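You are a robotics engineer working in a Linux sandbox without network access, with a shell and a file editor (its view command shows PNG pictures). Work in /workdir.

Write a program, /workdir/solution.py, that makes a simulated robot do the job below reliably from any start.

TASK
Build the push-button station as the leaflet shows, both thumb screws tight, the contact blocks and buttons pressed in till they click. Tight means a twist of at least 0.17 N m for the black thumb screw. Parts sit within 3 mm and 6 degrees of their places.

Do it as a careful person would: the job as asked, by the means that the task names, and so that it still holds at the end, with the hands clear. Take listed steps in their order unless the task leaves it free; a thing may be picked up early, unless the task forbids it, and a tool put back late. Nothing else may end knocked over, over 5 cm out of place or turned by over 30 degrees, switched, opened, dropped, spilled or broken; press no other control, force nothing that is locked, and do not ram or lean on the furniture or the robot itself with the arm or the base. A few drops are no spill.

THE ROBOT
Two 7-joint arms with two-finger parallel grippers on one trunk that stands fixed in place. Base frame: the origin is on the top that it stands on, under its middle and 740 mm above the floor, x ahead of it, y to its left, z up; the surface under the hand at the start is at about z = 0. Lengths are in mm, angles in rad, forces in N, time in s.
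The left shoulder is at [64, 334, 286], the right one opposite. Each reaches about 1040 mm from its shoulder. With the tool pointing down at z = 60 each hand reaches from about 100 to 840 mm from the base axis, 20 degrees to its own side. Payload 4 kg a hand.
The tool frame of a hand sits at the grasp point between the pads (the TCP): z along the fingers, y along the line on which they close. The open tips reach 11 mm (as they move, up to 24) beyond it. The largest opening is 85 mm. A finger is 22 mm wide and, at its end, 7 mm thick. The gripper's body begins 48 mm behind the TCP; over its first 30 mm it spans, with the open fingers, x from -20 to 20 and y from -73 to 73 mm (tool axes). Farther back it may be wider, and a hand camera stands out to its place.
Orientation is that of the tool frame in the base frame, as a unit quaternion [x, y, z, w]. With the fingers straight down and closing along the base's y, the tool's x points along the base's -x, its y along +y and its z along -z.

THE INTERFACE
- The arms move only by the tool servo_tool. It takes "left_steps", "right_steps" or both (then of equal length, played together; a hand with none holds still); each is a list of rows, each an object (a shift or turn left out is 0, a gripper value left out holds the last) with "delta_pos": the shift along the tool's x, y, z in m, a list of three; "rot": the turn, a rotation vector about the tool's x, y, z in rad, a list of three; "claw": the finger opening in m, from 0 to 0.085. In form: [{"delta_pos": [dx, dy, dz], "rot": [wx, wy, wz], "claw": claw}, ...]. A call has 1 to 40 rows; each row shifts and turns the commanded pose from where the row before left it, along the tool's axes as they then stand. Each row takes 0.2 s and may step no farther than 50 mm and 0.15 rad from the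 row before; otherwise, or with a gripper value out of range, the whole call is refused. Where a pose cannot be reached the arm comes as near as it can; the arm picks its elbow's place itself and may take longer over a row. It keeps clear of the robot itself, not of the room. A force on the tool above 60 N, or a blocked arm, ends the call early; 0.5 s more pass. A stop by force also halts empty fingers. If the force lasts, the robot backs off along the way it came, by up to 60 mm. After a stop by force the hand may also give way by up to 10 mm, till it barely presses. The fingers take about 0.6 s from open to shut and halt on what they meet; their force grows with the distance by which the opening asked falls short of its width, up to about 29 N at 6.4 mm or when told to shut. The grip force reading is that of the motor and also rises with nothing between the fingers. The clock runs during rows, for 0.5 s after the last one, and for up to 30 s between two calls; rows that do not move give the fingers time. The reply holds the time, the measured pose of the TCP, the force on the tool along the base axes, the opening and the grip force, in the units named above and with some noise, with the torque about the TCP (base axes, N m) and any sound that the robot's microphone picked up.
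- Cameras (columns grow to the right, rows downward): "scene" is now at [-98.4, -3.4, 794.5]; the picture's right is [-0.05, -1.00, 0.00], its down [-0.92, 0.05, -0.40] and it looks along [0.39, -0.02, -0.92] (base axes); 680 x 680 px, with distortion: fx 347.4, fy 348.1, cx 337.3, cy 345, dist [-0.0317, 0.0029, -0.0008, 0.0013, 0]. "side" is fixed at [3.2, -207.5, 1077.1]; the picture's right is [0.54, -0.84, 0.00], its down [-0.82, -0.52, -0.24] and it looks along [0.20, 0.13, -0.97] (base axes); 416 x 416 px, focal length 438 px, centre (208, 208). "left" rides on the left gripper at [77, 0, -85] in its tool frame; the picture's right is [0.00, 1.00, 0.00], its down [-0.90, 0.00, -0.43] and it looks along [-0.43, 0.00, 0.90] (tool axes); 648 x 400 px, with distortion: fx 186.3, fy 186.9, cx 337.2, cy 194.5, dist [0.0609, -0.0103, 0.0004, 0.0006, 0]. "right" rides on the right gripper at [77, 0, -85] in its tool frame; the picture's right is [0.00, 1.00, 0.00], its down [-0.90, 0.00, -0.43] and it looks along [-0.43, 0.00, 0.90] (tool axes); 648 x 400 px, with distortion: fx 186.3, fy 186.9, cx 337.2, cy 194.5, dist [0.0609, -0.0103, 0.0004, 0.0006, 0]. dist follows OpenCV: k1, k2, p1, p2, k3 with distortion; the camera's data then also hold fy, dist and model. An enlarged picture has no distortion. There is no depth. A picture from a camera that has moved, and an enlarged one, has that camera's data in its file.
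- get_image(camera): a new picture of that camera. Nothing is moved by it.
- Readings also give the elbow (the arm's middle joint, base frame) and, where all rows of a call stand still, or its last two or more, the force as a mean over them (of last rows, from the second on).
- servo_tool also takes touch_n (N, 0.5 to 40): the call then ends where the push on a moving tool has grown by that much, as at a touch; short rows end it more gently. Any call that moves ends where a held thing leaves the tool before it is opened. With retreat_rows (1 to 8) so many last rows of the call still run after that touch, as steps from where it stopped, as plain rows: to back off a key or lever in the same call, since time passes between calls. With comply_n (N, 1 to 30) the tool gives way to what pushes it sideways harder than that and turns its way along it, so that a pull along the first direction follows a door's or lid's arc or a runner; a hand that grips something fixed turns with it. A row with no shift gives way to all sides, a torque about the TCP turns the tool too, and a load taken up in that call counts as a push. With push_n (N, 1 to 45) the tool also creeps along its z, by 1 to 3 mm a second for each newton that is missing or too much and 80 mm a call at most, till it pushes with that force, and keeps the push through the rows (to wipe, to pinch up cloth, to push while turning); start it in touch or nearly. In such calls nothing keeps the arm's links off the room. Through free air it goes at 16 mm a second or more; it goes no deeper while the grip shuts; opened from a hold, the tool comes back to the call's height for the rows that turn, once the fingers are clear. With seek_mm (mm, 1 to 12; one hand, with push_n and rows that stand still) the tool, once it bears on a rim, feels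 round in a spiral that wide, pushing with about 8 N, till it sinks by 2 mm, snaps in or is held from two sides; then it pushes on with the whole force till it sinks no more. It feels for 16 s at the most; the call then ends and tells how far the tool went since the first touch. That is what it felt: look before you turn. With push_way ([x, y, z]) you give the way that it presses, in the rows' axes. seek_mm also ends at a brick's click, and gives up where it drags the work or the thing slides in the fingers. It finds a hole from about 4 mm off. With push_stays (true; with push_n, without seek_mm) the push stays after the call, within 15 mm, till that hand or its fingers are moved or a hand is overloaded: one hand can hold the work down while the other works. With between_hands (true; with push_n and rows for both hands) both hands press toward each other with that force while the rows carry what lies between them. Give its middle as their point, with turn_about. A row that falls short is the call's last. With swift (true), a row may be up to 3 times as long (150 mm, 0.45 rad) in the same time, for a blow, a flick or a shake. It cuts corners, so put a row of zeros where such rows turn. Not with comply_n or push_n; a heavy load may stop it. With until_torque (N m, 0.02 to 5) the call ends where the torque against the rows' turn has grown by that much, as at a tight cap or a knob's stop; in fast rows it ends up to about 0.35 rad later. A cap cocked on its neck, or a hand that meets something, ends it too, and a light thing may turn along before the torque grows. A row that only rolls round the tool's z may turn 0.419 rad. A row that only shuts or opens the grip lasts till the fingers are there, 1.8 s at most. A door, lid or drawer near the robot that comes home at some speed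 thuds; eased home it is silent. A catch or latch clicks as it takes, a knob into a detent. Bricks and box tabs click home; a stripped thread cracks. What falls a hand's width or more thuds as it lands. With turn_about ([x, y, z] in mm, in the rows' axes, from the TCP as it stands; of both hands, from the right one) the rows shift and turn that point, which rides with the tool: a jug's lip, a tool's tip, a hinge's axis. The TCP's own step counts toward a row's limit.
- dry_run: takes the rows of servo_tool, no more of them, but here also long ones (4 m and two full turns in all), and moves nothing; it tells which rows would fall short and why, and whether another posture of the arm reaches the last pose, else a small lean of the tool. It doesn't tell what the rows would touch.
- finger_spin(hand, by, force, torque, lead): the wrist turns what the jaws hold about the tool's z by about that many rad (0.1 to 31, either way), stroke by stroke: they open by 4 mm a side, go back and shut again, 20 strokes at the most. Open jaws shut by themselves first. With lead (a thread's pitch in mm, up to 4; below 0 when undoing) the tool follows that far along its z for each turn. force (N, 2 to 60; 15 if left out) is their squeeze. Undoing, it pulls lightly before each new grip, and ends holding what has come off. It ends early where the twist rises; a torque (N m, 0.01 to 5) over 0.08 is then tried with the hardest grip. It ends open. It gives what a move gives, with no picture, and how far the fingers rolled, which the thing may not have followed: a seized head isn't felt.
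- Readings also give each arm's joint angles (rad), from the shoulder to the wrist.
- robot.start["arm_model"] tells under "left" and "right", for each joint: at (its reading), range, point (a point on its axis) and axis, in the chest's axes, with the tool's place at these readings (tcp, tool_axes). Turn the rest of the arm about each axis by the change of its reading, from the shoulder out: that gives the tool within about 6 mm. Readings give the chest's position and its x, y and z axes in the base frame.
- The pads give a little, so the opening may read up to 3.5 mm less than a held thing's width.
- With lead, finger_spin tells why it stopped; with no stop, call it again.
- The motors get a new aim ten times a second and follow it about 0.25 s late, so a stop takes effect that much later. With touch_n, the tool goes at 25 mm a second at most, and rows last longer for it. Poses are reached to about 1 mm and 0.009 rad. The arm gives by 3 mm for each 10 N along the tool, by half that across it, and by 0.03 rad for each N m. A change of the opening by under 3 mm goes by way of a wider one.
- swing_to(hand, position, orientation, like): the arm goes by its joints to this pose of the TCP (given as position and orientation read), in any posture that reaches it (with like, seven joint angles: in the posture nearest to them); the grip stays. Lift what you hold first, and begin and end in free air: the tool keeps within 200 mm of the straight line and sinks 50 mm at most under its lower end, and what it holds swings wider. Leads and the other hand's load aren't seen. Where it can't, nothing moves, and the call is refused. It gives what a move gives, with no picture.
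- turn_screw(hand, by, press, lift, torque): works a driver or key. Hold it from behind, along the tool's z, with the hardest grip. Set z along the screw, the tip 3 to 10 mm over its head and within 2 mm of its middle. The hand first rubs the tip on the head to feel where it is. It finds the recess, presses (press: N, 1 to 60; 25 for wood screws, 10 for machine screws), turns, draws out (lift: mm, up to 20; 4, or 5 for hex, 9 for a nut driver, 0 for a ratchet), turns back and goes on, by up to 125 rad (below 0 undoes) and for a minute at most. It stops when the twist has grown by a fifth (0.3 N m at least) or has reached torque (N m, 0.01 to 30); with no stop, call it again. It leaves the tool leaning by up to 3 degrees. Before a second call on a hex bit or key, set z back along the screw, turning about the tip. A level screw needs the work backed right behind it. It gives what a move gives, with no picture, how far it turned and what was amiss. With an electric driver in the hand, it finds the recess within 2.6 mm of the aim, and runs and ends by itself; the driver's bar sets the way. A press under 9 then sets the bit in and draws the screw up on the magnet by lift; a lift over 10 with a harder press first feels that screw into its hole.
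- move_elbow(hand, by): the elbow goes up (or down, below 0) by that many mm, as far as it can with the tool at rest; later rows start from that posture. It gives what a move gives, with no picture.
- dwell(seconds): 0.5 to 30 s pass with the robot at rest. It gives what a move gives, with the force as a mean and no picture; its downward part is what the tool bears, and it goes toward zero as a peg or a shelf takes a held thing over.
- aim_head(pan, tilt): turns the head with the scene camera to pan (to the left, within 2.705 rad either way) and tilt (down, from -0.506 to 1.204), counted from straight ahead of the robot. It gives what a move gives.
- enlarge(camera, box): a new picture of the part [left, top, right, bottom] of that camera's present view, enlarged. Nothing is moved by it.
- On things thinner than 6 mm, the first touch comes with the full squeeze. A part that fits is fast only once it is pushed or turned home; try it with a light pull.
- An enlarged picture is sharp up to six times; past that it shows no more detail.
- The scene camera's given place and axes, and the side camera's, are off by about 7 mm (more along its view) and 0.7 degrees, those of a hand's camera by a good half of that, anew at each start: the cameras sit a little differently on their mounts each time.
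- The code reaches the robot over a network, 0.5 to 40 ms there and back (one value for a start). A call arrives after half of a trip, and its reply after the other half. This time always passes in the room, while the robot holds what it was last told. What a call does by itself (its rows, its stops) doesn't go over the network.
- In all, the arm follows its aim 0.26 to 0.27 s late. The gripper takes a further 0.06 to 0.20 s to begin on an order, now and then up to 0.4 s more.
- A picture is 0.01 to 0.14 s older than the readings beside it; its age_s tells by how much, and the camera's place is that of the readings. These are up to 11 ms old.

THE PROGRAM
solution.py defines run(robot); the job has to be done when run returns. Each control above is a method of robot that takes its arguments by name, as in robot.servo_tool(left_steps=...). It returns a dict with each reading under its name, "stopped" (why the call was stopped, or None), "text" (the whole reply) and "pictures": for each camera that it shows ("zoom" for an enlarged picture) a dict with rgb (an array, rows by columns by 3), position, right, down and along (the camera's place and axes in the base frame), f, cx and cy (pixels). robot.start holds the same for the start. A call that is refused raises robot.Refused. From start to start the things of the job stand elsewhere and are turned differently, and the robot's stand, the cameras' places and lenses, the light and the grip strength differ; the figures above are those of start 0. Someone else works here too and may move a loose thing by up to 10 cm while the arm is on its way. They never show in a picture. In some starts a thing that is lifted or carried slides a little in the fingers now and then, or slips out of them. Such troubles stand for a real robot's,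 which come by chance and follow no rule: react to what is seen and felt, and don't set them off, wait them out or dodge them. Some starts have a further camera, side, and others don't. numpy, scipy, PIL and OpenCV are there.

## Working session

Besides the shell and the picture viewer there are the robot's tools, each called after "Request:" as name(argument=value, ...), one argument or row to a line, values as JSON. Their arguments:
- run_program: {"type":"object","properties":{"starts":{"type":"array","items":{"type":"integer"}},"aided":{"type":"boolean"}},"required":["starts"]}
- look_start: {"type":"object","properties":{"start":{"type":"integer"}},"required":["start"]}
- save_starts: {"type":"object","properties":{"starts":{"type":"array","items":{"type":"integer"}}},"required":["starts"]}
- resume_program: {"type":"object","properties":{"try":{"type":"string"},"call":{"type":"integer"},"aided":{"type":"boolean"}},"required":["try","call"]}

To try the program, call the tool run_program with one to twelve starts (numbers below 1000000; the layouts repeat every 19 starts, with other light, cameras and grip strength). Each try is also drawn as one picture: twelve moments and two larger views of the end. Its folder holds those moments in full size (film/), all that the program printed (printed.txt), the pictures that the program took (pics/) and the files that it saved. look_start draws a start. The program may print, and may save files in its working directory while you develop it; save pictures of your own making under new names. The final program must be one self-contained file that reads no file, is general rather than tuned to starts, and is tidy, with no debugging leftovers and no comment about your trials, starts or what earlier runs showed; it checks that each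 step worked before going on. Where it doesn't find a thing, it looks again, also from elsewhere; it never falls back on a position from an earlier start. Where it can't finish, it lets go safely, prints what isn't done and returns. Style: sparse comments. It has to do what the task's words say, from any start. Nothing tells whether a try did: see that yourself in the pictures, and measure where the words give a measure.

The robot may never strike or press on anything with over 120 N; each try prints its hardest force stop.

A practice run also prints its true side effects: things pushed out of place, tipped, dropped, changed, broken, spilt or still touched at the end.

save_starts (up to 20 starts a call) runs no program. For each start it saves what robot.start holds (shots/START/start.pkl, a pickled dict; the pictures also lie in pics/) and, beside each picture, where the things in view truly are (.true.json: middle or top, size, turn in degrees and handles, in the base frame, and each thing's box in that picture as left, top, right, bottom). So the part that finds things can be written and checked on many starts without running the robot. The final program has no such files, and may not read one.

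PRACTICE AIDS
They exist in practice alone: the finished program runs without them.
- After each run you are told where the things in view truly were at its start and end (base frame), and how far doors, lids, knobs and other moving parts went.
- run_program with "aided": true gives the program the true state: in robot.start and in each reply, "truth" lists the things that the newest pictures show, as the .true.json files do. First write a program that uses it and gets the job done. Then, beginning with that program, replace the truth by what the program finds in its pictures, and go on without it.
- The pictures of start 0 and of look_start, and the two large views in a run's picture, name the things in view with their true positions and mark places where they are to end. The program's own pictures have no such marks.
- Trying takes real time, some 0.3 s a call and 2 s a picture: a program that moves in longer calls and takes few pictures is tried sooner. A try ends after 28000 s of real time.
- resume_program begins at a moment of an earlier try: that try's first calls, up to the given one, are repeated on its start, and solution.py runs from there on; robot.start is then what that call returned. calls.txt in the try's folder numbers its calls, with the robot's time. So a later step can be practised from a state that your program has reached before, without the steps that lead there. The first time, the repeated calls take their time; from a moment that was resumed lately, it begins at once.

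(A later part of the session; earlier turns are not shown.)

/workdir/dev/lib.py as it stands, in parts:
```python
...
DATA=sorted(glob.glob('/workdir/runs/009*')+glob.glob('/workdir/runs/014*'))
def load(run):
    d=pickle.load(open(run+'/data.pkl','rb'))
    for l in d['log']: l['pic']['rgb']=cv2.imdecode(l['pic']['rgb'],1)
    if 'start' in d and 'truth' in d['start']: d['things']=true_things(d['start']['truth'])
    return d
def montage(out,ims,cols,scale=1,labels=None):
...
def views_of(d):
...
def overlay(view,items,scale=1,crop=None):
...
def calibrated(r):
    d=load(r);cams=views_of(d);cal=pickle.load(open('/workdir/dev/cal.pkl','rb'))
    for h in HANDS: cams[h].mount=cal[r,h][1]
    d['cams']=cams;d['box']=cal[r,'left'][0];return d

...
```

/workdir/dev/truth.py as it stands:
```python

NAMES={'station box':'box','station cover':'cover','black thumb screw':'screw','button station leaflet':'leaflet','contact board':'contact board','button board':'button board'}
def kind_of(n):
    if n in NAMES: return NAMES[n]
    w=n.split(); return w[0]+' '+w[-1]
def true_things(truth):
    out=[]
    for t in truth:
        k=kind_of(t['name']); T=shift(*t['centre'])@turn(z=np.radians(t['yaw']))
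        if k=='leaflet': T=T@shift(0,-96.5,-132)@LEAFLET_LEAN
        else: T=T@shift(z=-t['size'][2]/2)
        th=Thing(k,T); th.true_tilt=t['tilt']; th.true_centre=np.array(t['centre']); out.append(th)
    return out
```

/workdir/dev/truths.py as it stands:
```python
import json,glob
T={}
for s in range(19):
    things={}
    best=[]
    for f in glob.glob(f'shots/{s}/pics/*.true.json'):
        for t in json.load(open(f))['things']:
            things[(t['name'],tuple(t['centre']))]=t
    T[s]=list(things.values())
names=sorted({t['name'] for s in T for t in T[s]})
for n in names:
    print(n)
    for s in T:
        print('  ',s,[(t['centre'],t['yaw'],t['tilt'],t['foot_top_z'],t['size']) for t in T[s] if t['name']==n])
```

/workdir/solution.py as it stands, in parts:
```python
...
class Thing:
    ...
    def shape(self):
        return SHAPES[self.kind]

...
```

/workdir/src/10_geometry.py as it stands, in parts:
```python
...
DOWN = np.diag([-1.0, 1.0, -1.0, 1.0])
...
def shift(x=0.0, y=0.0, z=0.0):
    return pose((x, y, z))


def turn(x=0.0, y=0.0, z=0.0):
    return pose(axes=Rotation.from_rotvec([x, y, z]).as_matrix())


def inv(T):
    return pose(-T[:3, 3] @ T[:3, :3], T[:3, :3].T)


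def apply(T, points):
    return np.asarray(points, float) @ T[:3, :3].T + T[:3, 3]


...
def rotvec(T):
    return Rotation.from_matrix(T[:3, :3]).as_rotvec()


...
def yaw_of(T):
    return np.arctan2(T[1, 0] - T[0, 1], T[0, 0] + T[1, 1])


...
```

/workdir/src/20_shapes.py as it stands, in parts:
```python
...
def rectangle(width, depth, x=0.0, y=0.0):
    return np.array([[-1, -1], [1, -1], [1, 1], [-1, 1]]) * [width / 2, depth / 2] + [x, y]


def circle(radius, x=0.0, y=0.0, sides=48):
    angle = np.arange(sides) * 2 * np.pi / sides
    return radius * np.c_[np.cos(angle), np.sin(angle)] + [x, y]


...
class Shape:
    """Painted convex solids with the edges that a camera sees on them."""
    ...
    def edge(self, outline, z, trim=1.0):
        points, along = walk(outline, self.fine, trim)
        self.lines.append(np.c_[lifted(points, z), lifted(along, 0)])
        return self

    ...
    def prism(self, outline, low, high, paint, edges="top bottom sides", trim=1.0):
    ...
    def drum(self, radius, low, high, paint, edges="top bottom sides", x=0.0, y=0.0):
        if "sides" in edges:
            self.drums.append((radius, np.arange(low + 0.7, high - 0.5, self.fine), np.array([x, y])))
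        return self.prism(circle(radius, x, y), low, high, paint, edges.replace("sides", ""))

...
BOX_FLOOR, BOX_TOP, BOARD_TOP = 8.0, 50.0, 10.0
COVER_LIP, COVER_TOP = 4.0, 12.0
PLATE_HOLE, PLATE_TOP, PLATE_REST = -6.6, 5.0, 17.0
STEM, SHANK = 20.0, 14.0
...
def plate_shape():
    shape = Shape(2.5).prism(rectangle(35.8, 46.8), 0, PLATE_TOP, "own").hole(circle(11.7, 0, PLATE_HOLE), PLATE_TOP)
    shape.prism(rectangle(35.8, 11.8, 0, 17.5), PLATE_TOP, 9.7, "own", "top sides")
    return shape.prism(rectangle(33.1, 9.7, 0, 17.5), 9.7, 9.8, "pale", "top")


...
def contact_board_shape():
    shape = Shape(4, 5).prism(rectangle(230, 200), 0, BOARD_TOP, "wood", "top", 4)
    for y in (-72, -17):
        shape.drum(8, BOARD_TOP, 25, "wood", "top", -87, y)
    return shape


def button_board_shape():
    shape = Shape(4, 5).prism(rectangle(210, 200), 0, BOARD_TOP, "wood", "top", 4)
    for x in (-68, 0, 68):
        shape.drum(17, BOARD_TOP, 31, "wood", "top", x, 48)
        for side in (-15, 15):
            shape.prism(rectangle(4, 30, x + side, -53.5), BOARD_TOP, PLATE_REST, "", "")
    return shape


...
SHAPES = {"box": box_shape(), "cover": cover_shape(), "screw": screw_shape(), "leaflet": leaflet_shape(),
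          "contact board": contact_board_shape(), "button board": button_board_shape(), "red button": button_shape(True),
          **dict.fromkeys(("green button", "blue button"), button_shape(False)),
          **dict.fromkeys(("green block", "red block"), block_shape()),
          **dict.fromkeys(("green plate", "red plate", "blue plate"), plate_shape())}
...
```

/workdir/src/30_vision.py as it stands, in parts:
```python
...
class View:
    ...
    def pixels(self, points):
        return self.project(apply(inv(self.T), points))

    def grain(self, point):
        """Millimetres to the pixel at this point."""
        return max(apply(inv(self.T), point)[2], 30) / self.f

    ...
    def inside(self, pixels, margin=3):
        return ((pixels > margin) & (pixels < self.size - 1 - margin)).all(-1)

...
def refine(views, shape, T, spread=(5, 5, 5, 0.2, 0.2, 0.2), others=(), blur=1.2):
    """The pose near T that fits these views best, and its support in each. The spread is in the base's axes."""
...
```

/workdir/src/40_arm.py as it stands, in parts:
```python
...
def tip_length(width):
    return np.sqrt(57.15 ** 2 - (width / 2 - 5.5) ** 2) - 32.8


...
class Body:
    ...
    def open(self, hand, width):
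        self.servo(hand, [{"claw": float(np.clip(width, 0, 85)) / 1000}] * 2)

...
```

View /workdir/start0/pics/000_scene.png

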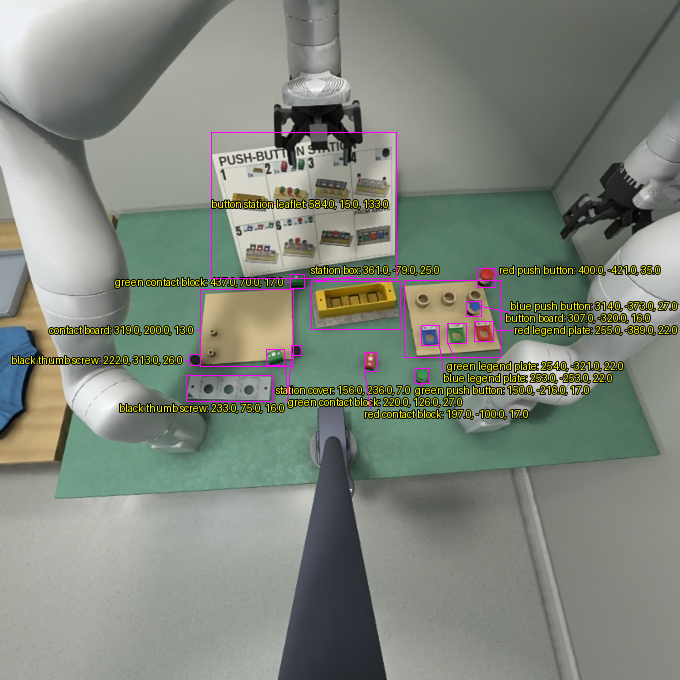

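View /workdir/v/r0.png

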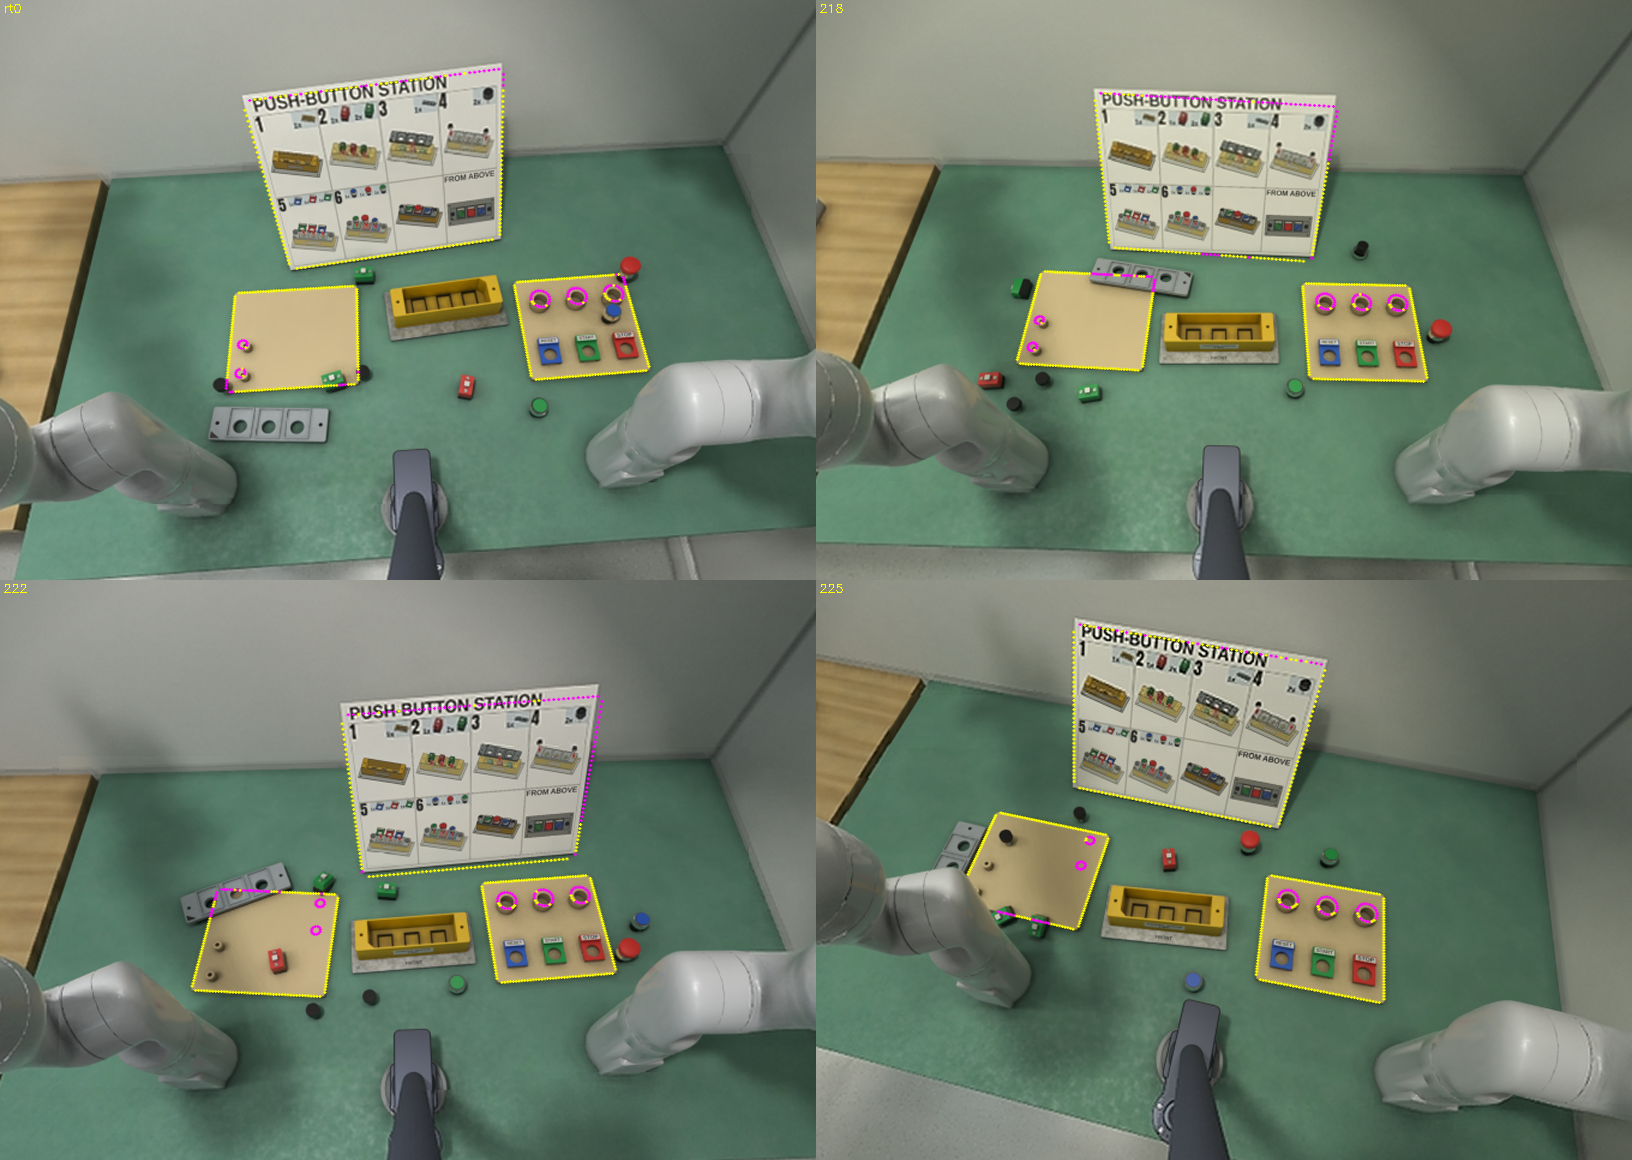

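```bash
cd /workdir; cat dev/leaf.py; python3 - <<'E'
import json,glob
for s in (0,9,15):
    f=f'shots/{s}/pics/000_scene.true.json'
    d=json.load(open(glob.glob(f'shots/{s}/pics/*scene.true.json')[0]))
    print(d.keys())
    print(d['things'][0])
E
ls runs; ls runs/013_start0 runs/009_start0; cat runs/013_start0/calls.txt | head -20
```

```text
import pickle, numpy as np, cv2, json,os,sys
sys.path.insert(0,'dev')
from base0 import *
ims=[]
for s in sorted(map(int,os.listdir('shots'))):
    d=pickle.load(open(f'shots/{s}/start.pkl','rb'))
    c=d['pictures']['scene']
    T={t['name']:t for t in json.load(open(f'shots/{s}/pics/000_scene.true.json'))['things']}
    L=T['button station leaflet']
    a=np.radians(L['yaw']); u=np.array([np.cos(a),np.sin(a),0]); v=np.array([-np.sin(a),np.cos(a),0])
    P=np.array(L['centre'])+u*100+v*(-55)+np.array([0,0,-70])
    x,y=proj(c,P).astype(int)
    im=cv2.resize(c['rgb'][y-22:y+18,x-45:x+45,::-1],None,fx=3.5,fy=3.5,interpolation=cv2.INTER_CUBIC)
    cv2.putText(im,str(s),(5,20),0,0.6,(0,0,255),2)
    ims.append(im)
    if s>18: print(s,s%19,list(d['pictures']),T['station box']['centre'],T['station box']['yaw'],T['red contact block']['centre'] if 'red contact block' in T else None,c['f'],d['pictures']['left']['f'],d['left_position'])
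while len(ims)%5: ims.append(np.zeros_like(ims[0]))
cv2.imwrite('v/a.png',np.vstack([np.hstack(ims[i:i+5]) for i in range(0,len(ims),5)]))
dict_keys(['time_s', 'things'])
{'name': 'station box', 'centre': [361.0, -79.0, 25.0], 'size': [220.0, 104.0, 50.0], 'yaw': 95.0, 'tilt': 0, 'foot_top_z': [0.0, 50.0], 'box': [311, 281, 400, 329]}
dict_keys(['time_s', 'things'])
{'name': 'station box', 'centre': [297.0, 8.0, 25.0], 'size': [220.0, 104.0, 50.0], 'yaw': -88.0, 'tilt': 0, 'foot_top_z': [0.0, 50.0], 'box': [297, 357, 386, 397]}
dict_keys(['time_s', 'things'])
{'name': 'station box', 'centre': [303.0, 20.0, 25.0], 'size': [220.0, 104.0, 50.0], 'yaw': 1.0, 'tilt': 0, 'foot_top_z': [0.0, 50.0], 'box': [330, 293, 371, 364]}
002_start0
003_start4
004_start4
006_start4
007_start4
008_start4
009_start0
010_start0
011_start0
012_start0
013_start0
014_start210
014_start218
014_start219
014_start222
014_start224
014_start225
014_start227
015_start0
runs/009_start0:
calls.txt
data.pkl
film.png
printed.txt
solution.py

runs/013_start0:
calls.txt
data.pkl
film.png
printed.txt
solution.py
1 1.6 s servo_tool
2 3.1 s servo_tool
3 10.7 s swing_to
4 18.5 s swing_to
5 22.9 s swing_to
6 24.2 s servo_tool
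7 25.5 s servo_tool
8 26.8 s servo_tool
9 28.1 s servo_tool
10 28.2 s enlarge
11 32.1 s swing_to
12 33.5 s servo_tool
13 33.5 s enlarge
14 34.8 s servo_tool
15 36.3 s servo_tool
16 37.9 s servo_tool
17 39.8 s servo_tool
18 40.9 s servo_tool
19 42.2 s servo_tool
20 42.3 s enlarge
```

```bash
cd /workdir; cat > dev/brd.py <<'E'
exec(open('/workdir/dev/lib.py').read())
ims=[];lab=[]
for r in DATA[:4]:
    d=calibrated(r)
    for kind,pts in (('contact board',[[-87,-72,20],[-87,-17,20]]),('button board',[[0,48,25],[0,-53,15]])):
        b=[t for t in d['things'] if t.kind==kind][0]
        for p in pts:
            P=apply(b.T,p)
            c=[(l['view'].grain(P),i) for i,l in enumerate(d['log']) if l['cam']!='scene' and l['view'].inside(l['view'].pixels(P),50) and apply(inv(l['view'].T),P)[2]>30]
            for g,i in sorted(c)[:1]:
                v=d['log'][i]['view'];k=g/0.25
                im=overlay(v,[(b.shape,b.T)],k);u=v.pixels(P)*k
                x=int(np.clip(u[0]-200,0,max(im.shape[1]-400,0)));y=int(np.clip(u[1]-150,0,max(im.shape[0]-300,0)))
                ims.append(im[y:y+300,x:x+400]);lab.append(f'{r[-3:]} {i} {g:.2f}')
montage('v/a.png',ims,4,1,lab)
E
python3 dev/brd.py
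```

```text
(no output)
```

View /workdir/v/a.png

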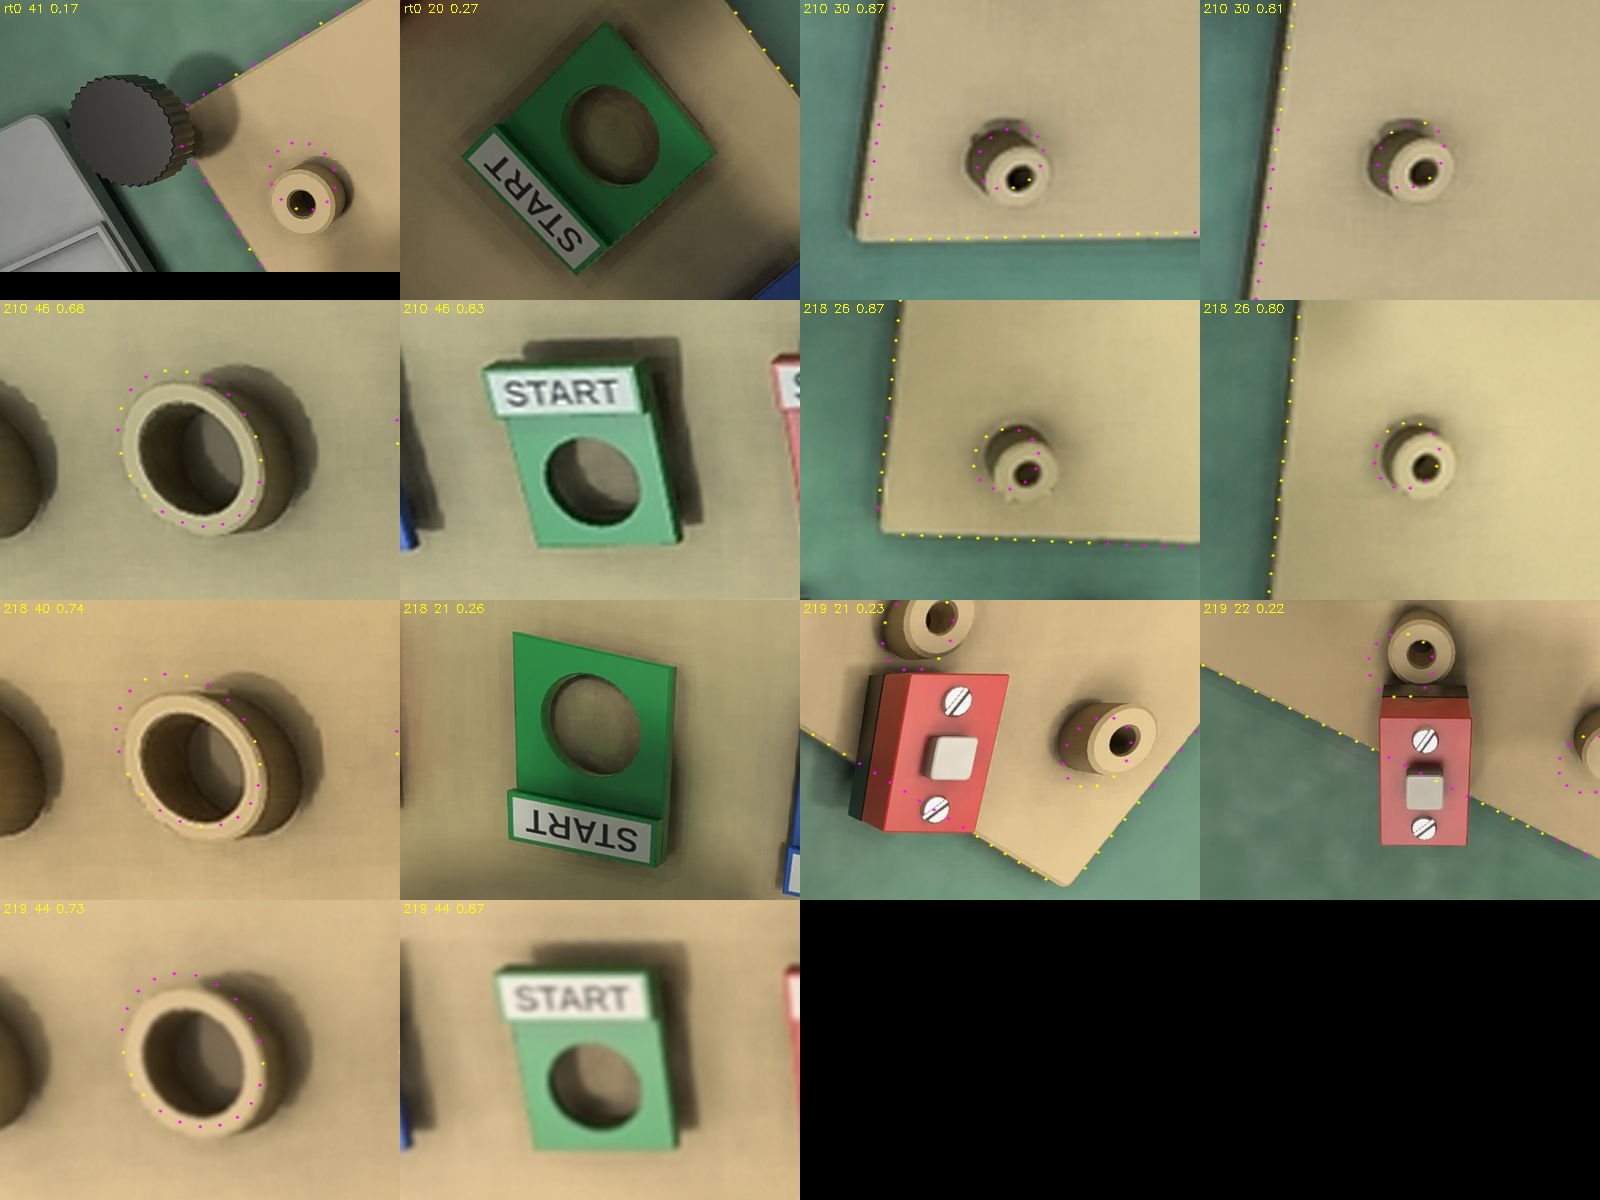

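```bash
cd /workdir; cat > dev/brd2.py <<'E'
exec(open('/workdir/dev/lib.py').read())
post=Shape(4,1).drum(8,10,25,'wood','top sides').edge(circle(3.6),25)
cup=Shape(4,1).drum(17,10,31,'wood','top sides').edge(circle(13),31)
for r in DATA:
    d=calibrated(r);txt=r[-3:]
    for kind,sh,pts in (('contact board',post,[[-83,-75],[-83,-17]]),('button board',cup,[[-68,45],[0,45],[68,45]])):
        b=[t for t in d['things'] if t.kind==kind][0]
        for p in pts:
            T=b.T@shift(*p);P=apply(T,[0,0,25])
            vs=[l['view'] for l in d['log'] if l['cam']!='scene' and l['view'].inside(l['view'].pixels(P),30) and apply(inv(l['view'].T),P)[2]>30 and l['view'].grain(P)<.9]
            if not vs: continue
            A,s=max((refine(vs,sh,shift(x,y)@T,(4,4,1e-3,1e-4,1e-4,1e-4),blur=1.5) for x,y in product((-3,0,3),(-3,0,3))),key=lambda o:np.mean(o[1]))
            txt+=f' {(inv(b.T)@A)[:2,3].round(1)} {np.mean(s):.2f}'
    print(txt)
    for t in d['things']:
        if t.sort=='plate': print('    ',t.kind,(inv(b.T)@t.T)[:3,3].round(1),round(yaw_of(inv(b.T)@t.T)*57.3),end='')
    print()
E
python3 dev/brd2.py; python3 dev/truths.py | grep -A19 -E "^(contact board|button board|button station leaflet)"
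```

```text
rt0 [-82.1 -75.7] 0.85 [68.5 45.2] 0.64
     green plate [  0.1 -53.   16.5] 0     red plate [ 68.1 -53.2  16.5] 0     blue plate [-67.9 -52.8  16.5] 0
210 [-84.1 -77. ] 0.90 [-83.4 -20.3] 0.52 [-67.6  46.5] 0.79 [ 0.1 45.6] 0.79 [67.9 45.3] 0.89
     green plate [  0.1 -54.   16.5] 0     red plate [ 68.1 -54.2  16.5] 0     blue plate [-67.9 -53.8  16.5] 0
218 [-81.5 -75.4] 0.86 [-82.2 -19.7] 0.83 [ 0.5 44.3] 0.89 [68.2 44.5] 0.85
     green plate [  0.  -53.   16.5] 0     red plate [ 68.  -53.   16.5] 0     blue plate [-68.  -53.   16.5] 0
219 [-81.8 -75.7] 0.66 [-82.1 -20. ] 0.82 [-67.9  45. ] 0.73 [-0.  44.9] 0.78 [67.8 45.2] 0.92
     green plate [  0.  -53.   16.5] 0     red plate [ 68.  -53.   16.5] 0     blue plate [-68.  -53.   16.5] 0
222 [-81.6 -19.6] 0.72 [ 0.9 45.5] 0.91 [68.7 45.2] 0.86
     green plate [  0.2 -53.1  16.5] 0     red plate [ 68.3 -53.6  16.5] 0     blue plate [-67.9 -53.5  16.5] 0
224 [-82.4 -76. ] 0.88 [-82.5 -20.2] 0.89 [-68.1  44.7] 0.56 [69.1 43.9] 0.76
     green plate [ -0.  -54.   16.5] 0     red plate [ 68.  -54.   16.5] 0     blue plate [-68.  -54.   16.5] 0
225 [-83.  -75.8] 0.67 [-82.7 -19.3] 0.90 [-0.2 46.4] 0.92 [67.8 46.4] 0.88
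     green plate [  1.1 -54.1  16.5] 0     red plate [ 69.2 -53.4  16.5] 0     blue plate [-66.9 -54.7  16.5] 0
227 [-82.4 -76.5] 0.87 [-82.  -20.5] 0.71 [ 0.  44.5] 0.80 [67.8 44.6] 0.85
     green plate [  0.  -53.   16.5] 0     red plate [ 68.  -53.   16.5] 0     blue plate [-68.  -53.   16.5] 0
button board
   0 [([307.0, -320.0, 16.0], -89.0, 0, [0.0, 31.0], [210.0, 200.0, 31.0])]
   1 [([327.0, -284.0, 16.0], -89.0, 0, [0.0, 31.0], [210.0, 200.0, 31.0])]
   2 [([319.0, -260.0, 16.0], -90.0, 0, [0.0, 31.0], [210.0, 200.0, 31.0])]
   3 [([252.0, -376.0, 16.0], -86.0, 0, [0.0, 31.0], [210.0, 200.0, 31.0])]
   4 [([314.0, -308.0, 16.0], -90.0, 0, [0.0, 31.0], [210.0, 200.0, 31.0])]
   5 [([319.0, -210.0, 16.0], -90.0, 0, [0.0, 31.0], [210.0, 200.0, 31.0])]
   6 [([304.0, -252.0, 16.0], -92.0, 0, [0.0, 31.0], [210.0, 200.0, 31.0])]
   7 [([321.0, -278.0, 16.0], -86.0, 0, [0.0, 31.0], [210.0, 200.0, 31.0])]
   8 [([366.0, -180.0, 16.0], -93.0, 0, [0.0, 31.0], [210.0, 200.0, 31.0])]
   9 [([319.0, -260.0, 16.0], -90.0, 0, [0.0, 31.0], [210.0, 200.0, 31.0])]
   10 [([319.0, -310.0, 16.0], -90.0, 0, [0.0, 31.0], [210.0, 200.0, 31.0])]
   11 [([316.0, -272.0, 16.0], -92.0, 0, [0.0, 31.0], [210.0, 200.0, 31.0])]
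   12 [([298.0, -304.0, 16.0], -89.0, 0, [0.0, 31.0], [210.0, 200.0, 31.0])]
   13 [([279.0, -250.0, 16.0], -87.0, 0, [0.0, 31.0], [210.0, 200.0, 31.0])]
   14 [([319.0, -210.0, 16.0], -90.0, 0, [0.0, 31.0], [210.0, 200.0, 31.0])]
   15 [([325.0, -159.0, 16.0], -90.0, 0, [0.0, 31.0], [210.0, 200.0, 31.0])]
   16 [([261.0, -182.0, 16.0], -88.0, 0, [0.0, 31.0], [210.0, 200.0, 31.0])]
   17 [([279.0, -350.0, 16.0], -93.0, 0, [0.0, 31.0], [210.0, 200.0, 31.0])]
   18 [([319.0, -260.0, 16.0], -90.0, 0, [0.0, 31.0], [210.0, 200.0, 31.0])]
button station leaflet
   0 [([584.0, 15.0, 133.0], -84.0, 0, [0.0, 265.0], [420.0, 193.0, 265.0])]
   1 [([577.0, -52.0, 133.0], -85.0, 0, [0.0, 265.0], [420.0, 193.0, 265.0])]
   2 [([605.0, -119.0, 133.0], -87.0, 0, [0.0, 265.0], [420.0, 193.0, 265.0])]
   3 [([557.0, -45.0, 133.0], -93.0, 0, [0.0, 265.0], [420.0, 193.0, 265.0])]
   4 [([587.0, -48.0, 133.0], -87.0, 0, [0.0, 265.0], [420.0, 193.0, 265.0])]
   5 [([588.0, 68.0, 133.0], -89.0, 0, [0.0, 265.0], [420.0, 193.0, 265.0])]
   6 [([577.0, 91.0, 133.0], -87.0, 0, [0.0, 265.0], [420.0, 193.0, 265.0])]
   7 [([582.0, 24.0, 133.0], -81.0, 0, [0.0, 265.0], [420.0, 193.0, 265.0])]
   8 [([609.0, 63.0, 133.0], -90.0, 0, [0.0, 265.0], [420.0, 193.0, 265.0])]
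   9 [([587.0, 25.0, 133.0], -91.0, 0, [0.0, 265.0], [420.0, 193.0, 265.0])]
   10 [([604.0, -79.0, 133.0], -89.0, 0, [0.0, 265.0], [420.0, 193.0, 265.0])]
   11 [([600.0, -1.0, 133.0], -86.0, 0, [0.0, 265.0], [420.0, 193.0, 265.0])]
   12 [([597.0, -12.0, 133.0], -95.0, 0, [0.0, 265.0], [420.0, 193.0, 265.0])]
   13 [([519.0, -116.0, 133.0], -86.0, 0, [0.0, 265.0], [420.0, 193.0, 265.0])]
   14 [([556.0, 96.0, 133.0], -93.0, 0, [0.0, 265.0], [420.0, 193.0, 265.0])]
   15 [([569.0, 74.0, 133.0], -92.0, 0, [0.0, 265.0], [420.0, 193.0, 265.0])]
   16 [([560.0, 130.0, 133.0], -90.0, 0, [0.0, 265.0], [420.0, 193.0, 265.0])]
   17 [([556.0, -91.0, 133.0], -92.0, 0, [0.0, 265.0], [420.0, 193.0, 265.0])]
   18 [([614.0, 12.0, 133.0], -92.0, 0, [0.0, 265.0], [420.0, 193.0, 265.0])]
contact board
   0 [([319.0, 200.0, 13.0], -90.0, 0, [0.0, 25.0], [230.0, 200.0, 25.0])]
   1 [([334.0, 191.0, 13.0], -89.0, 0, [0.0, 25.0], [230.0, 200.0, 25.0])]
   2 [([316.0, 284.0, 13.0], -89.0, 0, [0.0, 25.0], [230.0, 200.0, 25.0])]
   3 [([269.0, 150.0, 13.0], -90.0, 0, [0.0, 25.0], [230.0, 200.0, 25.0])]
   4 [([319.0, 200.0, 13.0], -90.0, 0, [0.0, 25.0], [230.0, 200.0, 25.0])]
   5 [([323.0, 310.0, 13.0], -91.0, 0, [0.0, 25.0], [230.0, 200.0, 25.0])]
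   6 [([319.0, 250.0, 13.0], -90.0, 0, [0.0, 25.0], [230.0, 200.0, 25.0])]
   7 [([319.0, 250.0, 13.0], -90.0, 0, [0.0, 25.0], [230.0, 200.0, 25.0])]
   8 [([334.0, 296.0, 13.0], -91.0, 0, [0.0, 25.0], [230.0, 200.0, 25.0])]
   9 [([331.0, 257.0, 13.0], -92.0, 0, [0.0, 25.0], [230.0, 200.0, 25.0])]
   10 [([323.0, 203.0, 13.0], -89.0, 0, [0.0, 25.0], [230.0, 200.0, 25.0])]
   11 [([319.0, 250.0, 13.0], -90.0, 0, [0.0, 25.0], [230.0, 200.0, 25.0])]
   12 [([319.0, 200.0, 13.0], -90.0, 0, [0.0, 25.0], [230.0, 200.0, 25.0])]
   13 [([268.0, 254.0, 13.0], -95.0, 0, [0.0, 25.0], [230.0, 200.0, 25.0])]
   14 [([329.0, 290.0, 13.0], -90.0, 0, [0.0, 25.0], [230.0, 200.0, 25.0])]
   15 [([319.0, 350.0, 13.0], -90.0, 0, [0.0, 25.0], [230.0, 200.0, 25.0])]
   16 [([269.0, 350.0, 13.0], -90.0, 0, [0.0, 25.0], [230.0, 200.0, 25.0])]
   17 [([269.0, 150.0, 13.0], -90.0, 0, [0.0, 25.0], [230.0, 200.0, 25.0])]
   18 [([343.0, 257.0, 13.0], -90.0, 0, [0.0, 25.0], [230.0, 200.0, 25.0])]
```

```bash
cd /workdir; python3 - <<'E'
import pickle,os,numpy as np
for s in sorted(map(int,os.listdir('shots'))):
    d=pickle.load(open(f'shots/{s}/start.pkl','rb'))
    print(s,np.round(d['left_position']),np.round(d['left_orientation'],1),np.round(d['right_position']),np.round(d['right_orientation'],1),d['head pan, tilt'],d['left_width'],d['pictures']['left']['rgb'].shape)
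print(d['arm_model']['left']['range'])
E
cat runs/013_start0/printed.txt | cut -c1-420 | tail -32
```

```text
0 [460.  -9. 361.] [0. 1. 0. 0.] [ 345. -532.  259.] [0. 1. 0. 0.] [-0.054, 1.164] 85.1 (400, 648, 3)
1 [542.  33. 305.] [0. 1. 0. 0.] [ 497. -546.  273.] [0. 1. 0. 0.] [-0.084, 1.082] 85.0 (400, 648, 3)
2 [539.  71. 295.] [-0.  1.  0.  0.] [ 402. -223.  354.] [0. 1. 0. 0.] [-0.026, 1.114] 85.1 (400, 648, 3)
3 [543. -27. 284.] [0. 1. 0. 0.] [ 382. -572.  330.] [0. 1. 0. 0.] [-0.176, 1.068] 85.3 (400, 648, 3)
4 [445. 116. 281.] [0. 1. 0. 0.] [ 422. -182.  330.] [0. 1. 0. 0.] [-0.061, 1.019] 85.3 (400, 648, 3)
5 [408. 212. 359.] [0. 1. 0. 0.] [ 437. -144.  259.] [0. 1. 0. 0.] [0.227, 1.086] 85.4 (400, 648, 3)
6 [536.  87. 277.] [0. 1. 0. 0.] [ 405. -363.  319.] [0. 1. 0. 0.] [0.052, 1.201] 85.1 (400, 648, 3)
7 [445. 115. 297.] [0. 1. 0. 0.] [ 470. -272.  309.] [0. 1. 0. 0.] [0.119, 1.1] 85.2 (400, 648, 3)
8 [463. 285. 300.] [-0.  1.  0.  0.] [364. -94. 347.] [0. 1. 0. 0.] [0.129, 1.161] 85.2 (400, 648, 3)
9 [482. 251. 280.] [0. 1. 0. 0.] [368. -77. 352.] [0. 1. 0. 0.] [0.044, 1.025] 85.2 (400, 648, 3)
10 [444. 117. 298.] [ 0.  1. -0.  0.] [ 473. -268.  277.] [0. 1. 0. 0.] [-0.122, 1.201] 85.1 (400, 648, 3)
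11 [453. 300. 276.] [-0.  1.  0.  0.] [535. -93. 256.] [0. 1. 0. 0.] [0.094, 0.99] 85.2 (400, 648, 3)
12 [452.  85. 271.] [0. 1. 0. 0.] [ 372. -270.  344.] [0. 1. 0. 0.] [-0.155, 1.07] 85.5 (400, 648, 3)
13 [366.  85. 359.] [0. 1. 0. 0.] [ 373. -269.  344.] [0. 1. 0. 0.] [-0.017, 1.079] 85.4 (400, 648, 3)
14 [454. 299. 262.] [0. 1. 0. 0.] [ 448. -103.  280.] [0. 1. 0. 0.] [0.045, 1.201] 85.3 (400, 648, 3)
15 [497. 220. 307.] [-0.  1.  0.  0.] [ 426. -172.  346.] [0. 1. 0. 0.] [0.136, 1.154] 85.3 (400, 648, 3)
16 [445. 392. 271.] [0. 1. 0. 0.] [ 443. -122.  260.] [0. 1. 0. 0.] [0.278, 0.988] 85.1 (400, 648, 3)
17 [370. -69. 360.] [0. 1. 0. 0.] [ 388. -492.  317.] [0. 1. 0. 0.] [-0.213, 1.073] 85.2 (400, 648, 3)
18 [446. 111. 291.] [0. 1. 0. 0.] [ 371. -271.  330.] [0. 1. 0. 0.] [0.024, 1.096] 85.2 (400, 648, 3)
19 [459. -32. 361.] [-0.  1. -0.  0.] [ 444. -525.  259.] [0. 1. 0. 0.] [0.031, 1.056] 85.1 (400, 648, 3)
20 [544.  -9. 280.] [0. 1. 0. 0.] [ 344. -305.  353.] [0. 1. 0. 0.] [-0.077, 1.096] 85.3 (400, 648, 3)
21 [449. 101. 264.] [0. 1. 0. 0.] [ 446. -311.  260.] [0. 1. 0. 0.] [0.054, 1.056] 84.8 (400, 648, 3)
29 [451.  89. 316.] [0. 1. 0. 0.] [ 414. -201.  346.] [0. 1. 0. 0.] [-0.051, 1.201] 84.8 (400, 648, 3)
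34 [440. 133. 255.] [0. 1. 0. 0.] [ 502. -210.  292.] [0. 1. 0. 0.] [0.173, 0.956] 85.5 (400, 648, 3)
35 [443. 315. 328.] [-0.  1.  0.  0.] [374. -39. 291.] [0. 1. 0. 0.] [0.272, 1.161] 85.2 (400, 648, 3)
47 [469. 275. 252.] [0. 1. 0. 0.] [ 441. -129.  254.] [0. 1. 0. 0.] [-0.052, 1.201] 85.2 (400, 648, 3)
56 [439. 137. 323.] [0. 1. 0. 0.] [ 461. -288.  323.] [0. 1. 0. 0.] [0.042, 1.183] 85.3 (400, 648, 3)
100 [428. 168. 294.] [0. 1. 0. 0.] [ 426. -173.  303.] [0. 1. 0. 0.] [0.096, 1.084] 85.0 (400, 648, 3)
101 [543.  -1. 284.] [0. 1. 0. 0.] [ 365. -280.  334.] [0. 1. 0. 0.] [0.061, 1.103] 85.2 (400, 648, 3)
102 [444. 119. 306.] [0. 1. 0. 0.] [ 476. -262.  250.] [0. 1. 0. 0.] [0.058, 1.068] 85.1 (400, 648, 3)
1003 [426. 173. 278.] [0. 1. 0. 0.] [ 522. -302.  250.] [0. 1. 0. 0.] [0.122, 1.199] 85.6 (400, 648, 3)
1004 [441. 318. 288.] [-0.  1.  0.  0.] [372. -57. 307.] [0. 1. 0. 0.] [0.246, 1.117] 85.5 (400, 648, 3)
1005 [369. -71. 354.] [0. 1. 0. 0.] [ 478. -581.  263.] [0. 1. 0. 0.] [-0.218, 1.1] 85.1 (400, 648, 3)
5006 [463. 284. 285.] [-0.  1.  0.  0.] [ 437. -144.  337.] [0. 1. 0. 0.] [0.026, 1.033] 85.1 (400, 648, 3)
5007 [428. 169. 353.] [-0.  1.  0.  0.] [ 456. -296.  350.] [0. 1. 0. 0.] [-0.171, 1.122] 85.0 (400, 648, 3)
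5008 [473. 268. 321.] [0. 1. 0. 0.] [ 440. -135.  284.] [0. 1. 0. 0.] [-0.058, 1.063] 84.9 (400, 648, 3)
77777 [361. 106. 347.] [0. 1. 0. 0.] [ 457. -294.  315.] [0. 1. 0. 0.] [-0.115, 0.951] 85.1 (400, 648, 3)
123456 [541.  51. 282.] [0. 1. 0. 0.] [ 438. -322.  274.] [0. 1. 0. 0.] [-0.061, 1.044] 85.5 (400, 648, 3)
999999 [369.  72. 352.] [0. 1. 0. 0.] [ 416. -196.  328.] [0. 1. 0. 0.] [-0.119, 1.182] 85.4 (400, 648, 3)
[[-3.05433, 3.05433], [-2.19911, 2.19911], [-3.05433, 3.05433], [0.03491, 2.53073], [-3.05433, 3.05433], [-2.04204, 2.04204], [-3.05433, 3.05433]]
over pos [-87.    0.8 105.8] F [-0.4  0.3  1. ] w 23.2 | 
  goal z 85.1
touch pos [-86.2  -0.3  94.5] F [-0.2  1.3  0.7] w 22.8 | stopped in row 1 (right hand):
push 5 pos [-86.2  -0.3  94.5] F [-0.6 -0.2  4.8] w 22.8 | 
spin pos [-87.4  -0.3  92.4] F [ 0.3 -0.1 -0.3] w 34.9 | fingers rolled: 12.008 / strokes: 6
spin pos [-88.    0.9  91.7] F [ 0.1 -0.1  0.2] w 34.3 | fingers rolled: 12.008 / strokes: 5
spin pos [-88.4   1.4  90.3] F [0.1 0.1 0.2] w 34.3 | fingers rolled: 12.008 / strokes: 5
opened pos [-88.4   1.4  90.3] F [ 0.2 -0.1  0.1] w 40.2 | 
gripped screw pos [163.9 114.5  44.2] F [ 0.   0.1 -0.2] w 22.9 | 
over pos [ 87.9  -1.3 107.2] F [-1.  0.  0.] w 22.9 | 
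  goal z 85.1
touch pos [ 87.3  -1.  101.4] F [-1.5 -0.7  0.3] w 22.9 | stopped in row 1 (left hand): 
push 5 pos [ 86.8  -1.  100.9] F [-1.3 -0.7  4.1] w 22.9 | 
spin pos [86.8 -1.  94.7] F [ 0.   0.2 -0.3] w 34.3 | fingers rolled: 12.008 / strokes: 5
spin pos [86.7 -1.4 92.7] F [ 0.3 -0.2  0.1] w 34.3 | fingers rolled: 12.008 / strokes: 5
spin pos [87.2 -2.1 90.8] F [-0.1  0.2 -0.2] w 34.3 | fingers rolled: 12.008 / strokes: 5
opened pos [87.2 -2.1 90.8] F [ 0.1 -0.1  0. ] w 40.5 | 
gripped green plate pos [-232.5  111.1   46.5] F [-0.2  0.3  0.4] w 11.9 | 
over pos [-47.3  19.4  93.8] F [ 0.5 -0.5  0.2] w 11.9 | 
  goal z 85.1
touch pos [-48.5  19.5  88.3] F [-0.8 -1.  -0.5] w 11.9 | stopped in row 1 (left hand): 
push 5 pos [-48.4  19.4  87.1] F [-0.8  0.7  4.1] w 11.9 | 
opened pos [-48.2  19.7  86.7] F [-0.8 -0.8  2.4] w 22.2 | 
Traceback (most recent call last):
  File "solution.py", line 700, in run
    h,g,G=transfer(t,[S],4.8,12,(0,np.pi),off=(0,17.5),clear=10,opening=14)
          ~~~~~~~~^^^^^^^^^^^^^^^^^^^^^^^^^^^^^^^^^^^^^^^^^^^^^^^^^^^^^^^^^
  File "solution.py", line 665, in transfer
    _,h,G,g,p,q=min(opts,key=lambda o:o[0])
                ~~~^^^^^^^^^^^^^^^^^^^^^^^^
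ValueError: min() iterable argument is empty
ERR min() iterable argument is empty
```

```bash
cd /workdir; python3 - <<'E'
import re
p='src/20_shapes.py';s=open(p).read()
s=s.replace('''    for y in (-72, -17):
        shape.drum(8, BOARD_TOP, 25, "wood", "top", -87, y)
''','''    for y in (-76, -20):
        shape.drum(8, BOARD_TOP, 25, "wood", "top", -82.2, y).edge(circle(3.6, -82.2, y), 25)
''')
s=s.replace('''        shape.drum(17, BOARD_TOP, 31, "wood", "top", x, 48)
        for side in (-15, 15):
            shape.prism(rectangle(4, 30, x + side, -53.5), BOARD_TOP, PLATE_REST, "", "")
''','''        shape.drum(17, BOARD_TOP, 31, "wood", "top", x, 45).edge(circle(13, x, 45), 31)
        shape.prism(rectangle(34, 30, x, -53.5), BOARD_TOP, PLATE_REST - 0.5, "", "")
''')
s=s.replace('PLATE_HOLE, PLATE_TOP, PLATE_REST = -6.6, 5.0, 17.0','PLATE_HOLE, PLATE_TOP, PLATE_REST = -6.6, 5.0, 16.8')
open(p,'w').write(s)
E
cat > dev/inh.py <<'E'
exec(open('/workdir/dev/lib.py').read())
d=load('/workdir/runs/013_start0');cams=views_of(d);cal=pickle.load(open('/workdir/dev/cal.pkl','rb'))
ims=[];lab=[]
for h in cams: cams[h].mount=cal['/workdir/runs/009_start0',h][1]; cams[h].table=np.array([-.3,-.15,4.7])
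for l in d['log']:
    w,kind=l['tag'].split(' ',1)
    if w=='left': continue
    v=l['view'];v.base=np.eye(4);sort=kind.split()[-1]
    tip,width,a,off={'block':(17,22,np.pi/2,0),'cover':(4,58,0,0),'screw':(21,22.6,0,0),'plate':(4.8,12,0,17.5)}[sort]
    best=None
    for f in (0,np.pi):
        grip=inv(shift(0,off,tip+tip_length(width))@turn(z=a+f)@DOWN)
        T,s=refine([v],SHAPES[kind],grip,(1.5,.5,1,.02,.04,.02))
        if not best or s[0]>best[0]: best=s[0],T,grip
    s,T,grip=best
    print(l['tag'],l['cam'],v.size,round(s,2),(T-grip)[:3,3],np.degrees(rotvec(T@inv(grip))),round(l['width'],1))
    ims.append(overlay(v,[(SHAPES[kind],T)],1)[:,130:520]);lab.append(l['tag'])
montage('v/a.png',ims[:2]+ims[6:],5,.8,lab[:2]+lab[6:])
E
python3 dev/inh.py
```

```text
held green block right [648 398] 0.96 [ 0.36  0.24 -1.64] [ 0.03 -0.33 -0.46] 21.9
over green block right [648 398] 0.65 [-0.3   0.21 -0.95] [ 0.15 -0.16 -0.57] 21.9
held red block left [648 398] 0.95 [1.1  0.16 1.14] [-0.    0.17  0.05] 22.3
over red block left [648 398] 0.67 [0.93 0.26 1.1 ] [-0.   -0.55  0.14] 22.3
held green block right [648 398] 0.13 [-0.11 -0.2  -0.04] [-0.18 -0.98 -0.46] 0.0
over green block right [648 398] 0.35 [-2.43  0.26 -0.3 ] [ 0.14 -1.6   0.42] 0.0
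held cover right [648 398] 0.94 [ 0.01  0.37 -0.74] [-0.2   0.95  0.06] 58.1
over cover right [648 398] 0.94 [-0.1   0.38 -0.69] [-0.    0.57  0.08] 58.1
held screw right [648 398] 0.77 [0.55 0.72 1.39] [-1.13  0.59 -0.05] 23.2
over screw right [648 398] 0.83 [0.64 0.56 1.02] [-0.83  0.43 -0.02] 23.2
held screw left [648 398] 0.81 [-1.66  0.34 -0.01] [-0.37  0.89 -0.  ] 22.9
over screw left [648 398] 0.87 [-1.4   0.21 -0.07] [-0.24  1.26  0.02] 22.9
held green plate left [648 398] 0.84 [0.72 0.11 0.22] [-0.22  0.55  0.03] 11.9
over green plate left [648 398] 0.87 [0.26 0.13 0.94] [ 0.11  0.15 -0.2 ] 11.9
```

View /workdir/v/a.png

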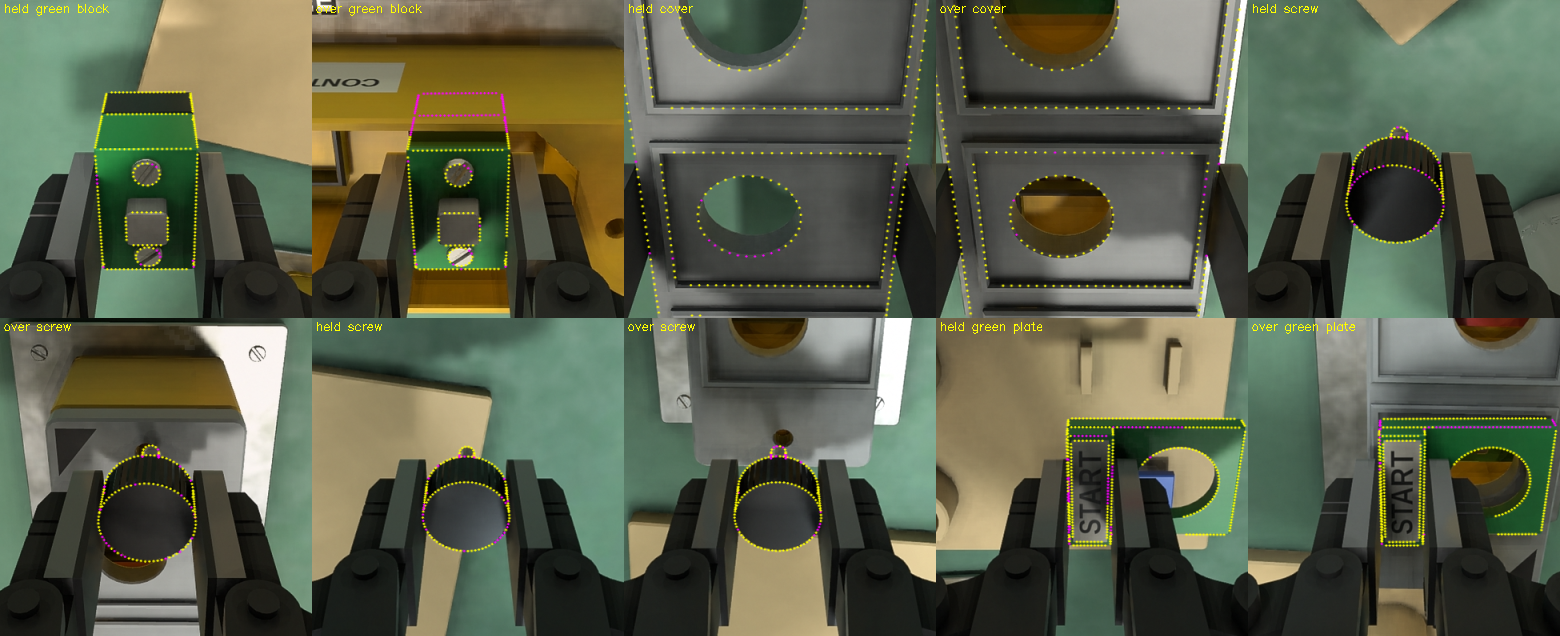

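```bash
cd /workdir; python3 dev/truths.py | python3 -c "
import sys,re
name=''
for l in sys.stdin:
    if not l.startswith(' '): name=l.strip(); continue
    s,r=l.strip().split(' ',1)
    for t in eval(r):
        if t[2]>3 : print(name,s,t)
"
```

```text
black thumb screw 15 ([166.0, 435.0, 9.0], 142.0, 65, [-13.0, 30.0], [23.0, 23.0, 32.0])
blue push button 9 ([498.0, -278.0, 17.0], 46.0, 180, [0.0, 34.0], [30.0, 30.0, 34.0])
green contact block 9 ([392.0, 400.0, 11.0], 94.0, 90, [0.0, 22.0], [22.0, 34.0, 34.0])
green contact block 10 ([193.0, 174.0, 11.0], -16.0, 90, [0.0, 22.0], [22.0, 34.0, 34.0])
green contact block 13 ([378.0, 158.0, 22.0], 60.0, 23, [0.0, 44.0], [22.0, 34.0, 34.0])
green contact block 15 ([404.0, 216.0, 22.0], -27.0, 22, [0.0, 43.0], [22.0, 34.0, 34.0])
green contact block 16 ([156.0, 300.0, 22.0], 90.0, 27, [0.0, 45.0], [22.0, 34.0, 34.0])
green contact block 16 ([158.0, 367.0, 23.0], 42.0, 27, [0.0, 47.0], [22.0, 34.0, 34.0])
red contact block 11 ([202.0, 294.0, 22.0], 115.0, 25, [0.0, 44.0], [22.0, 34.0, 34.0])
red push button 18 ([462.0, -233.0, 15.0], -100.0, 83, [-12.0, 43.0], [35.0, 35.0, 49.0])
station cover 1 ([411.0, 316.0, 14.0], 137.0, 10, [-2.0, 29.0], [196.0, 58.0, 14.0])
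station cover 4 ([406.0, 142.0, 16.0], -94.0, 6, [4.0, 29.0], [196.0, 58.0, 14.0])
station cover 5 ([452.0, 336.0, 15.0], -175.0, 6, [-2.0, 31.0], [196.0, 58.0, 14.0])
station cover 6 ([344.0, 420.0, 13.0], 120.0, 4, [-2.0, 28.0], [196.0, 58.0, 14.0])
station cover 8 ([381.0, 452.0, 14.0], 98.0, 5, [-2.0, 29.0], [196.0, 58.0, 14.0])
station cover 9 ([422.0, 164.0, 15.0], 82.0, 8, [1.0, 29.0], [196.0, 58.0, 14.0])
station cover 11 ([423.0, 291.0, 16.0], 95.0, 19, [-2.0, 35.0], [196.0, 58.0, 14.0])
station cover 17 ([371.0, 235.0, 15.0], -95.0, 10, [-2.0, 31.0], [196.0, 58.0, 14.0])
```

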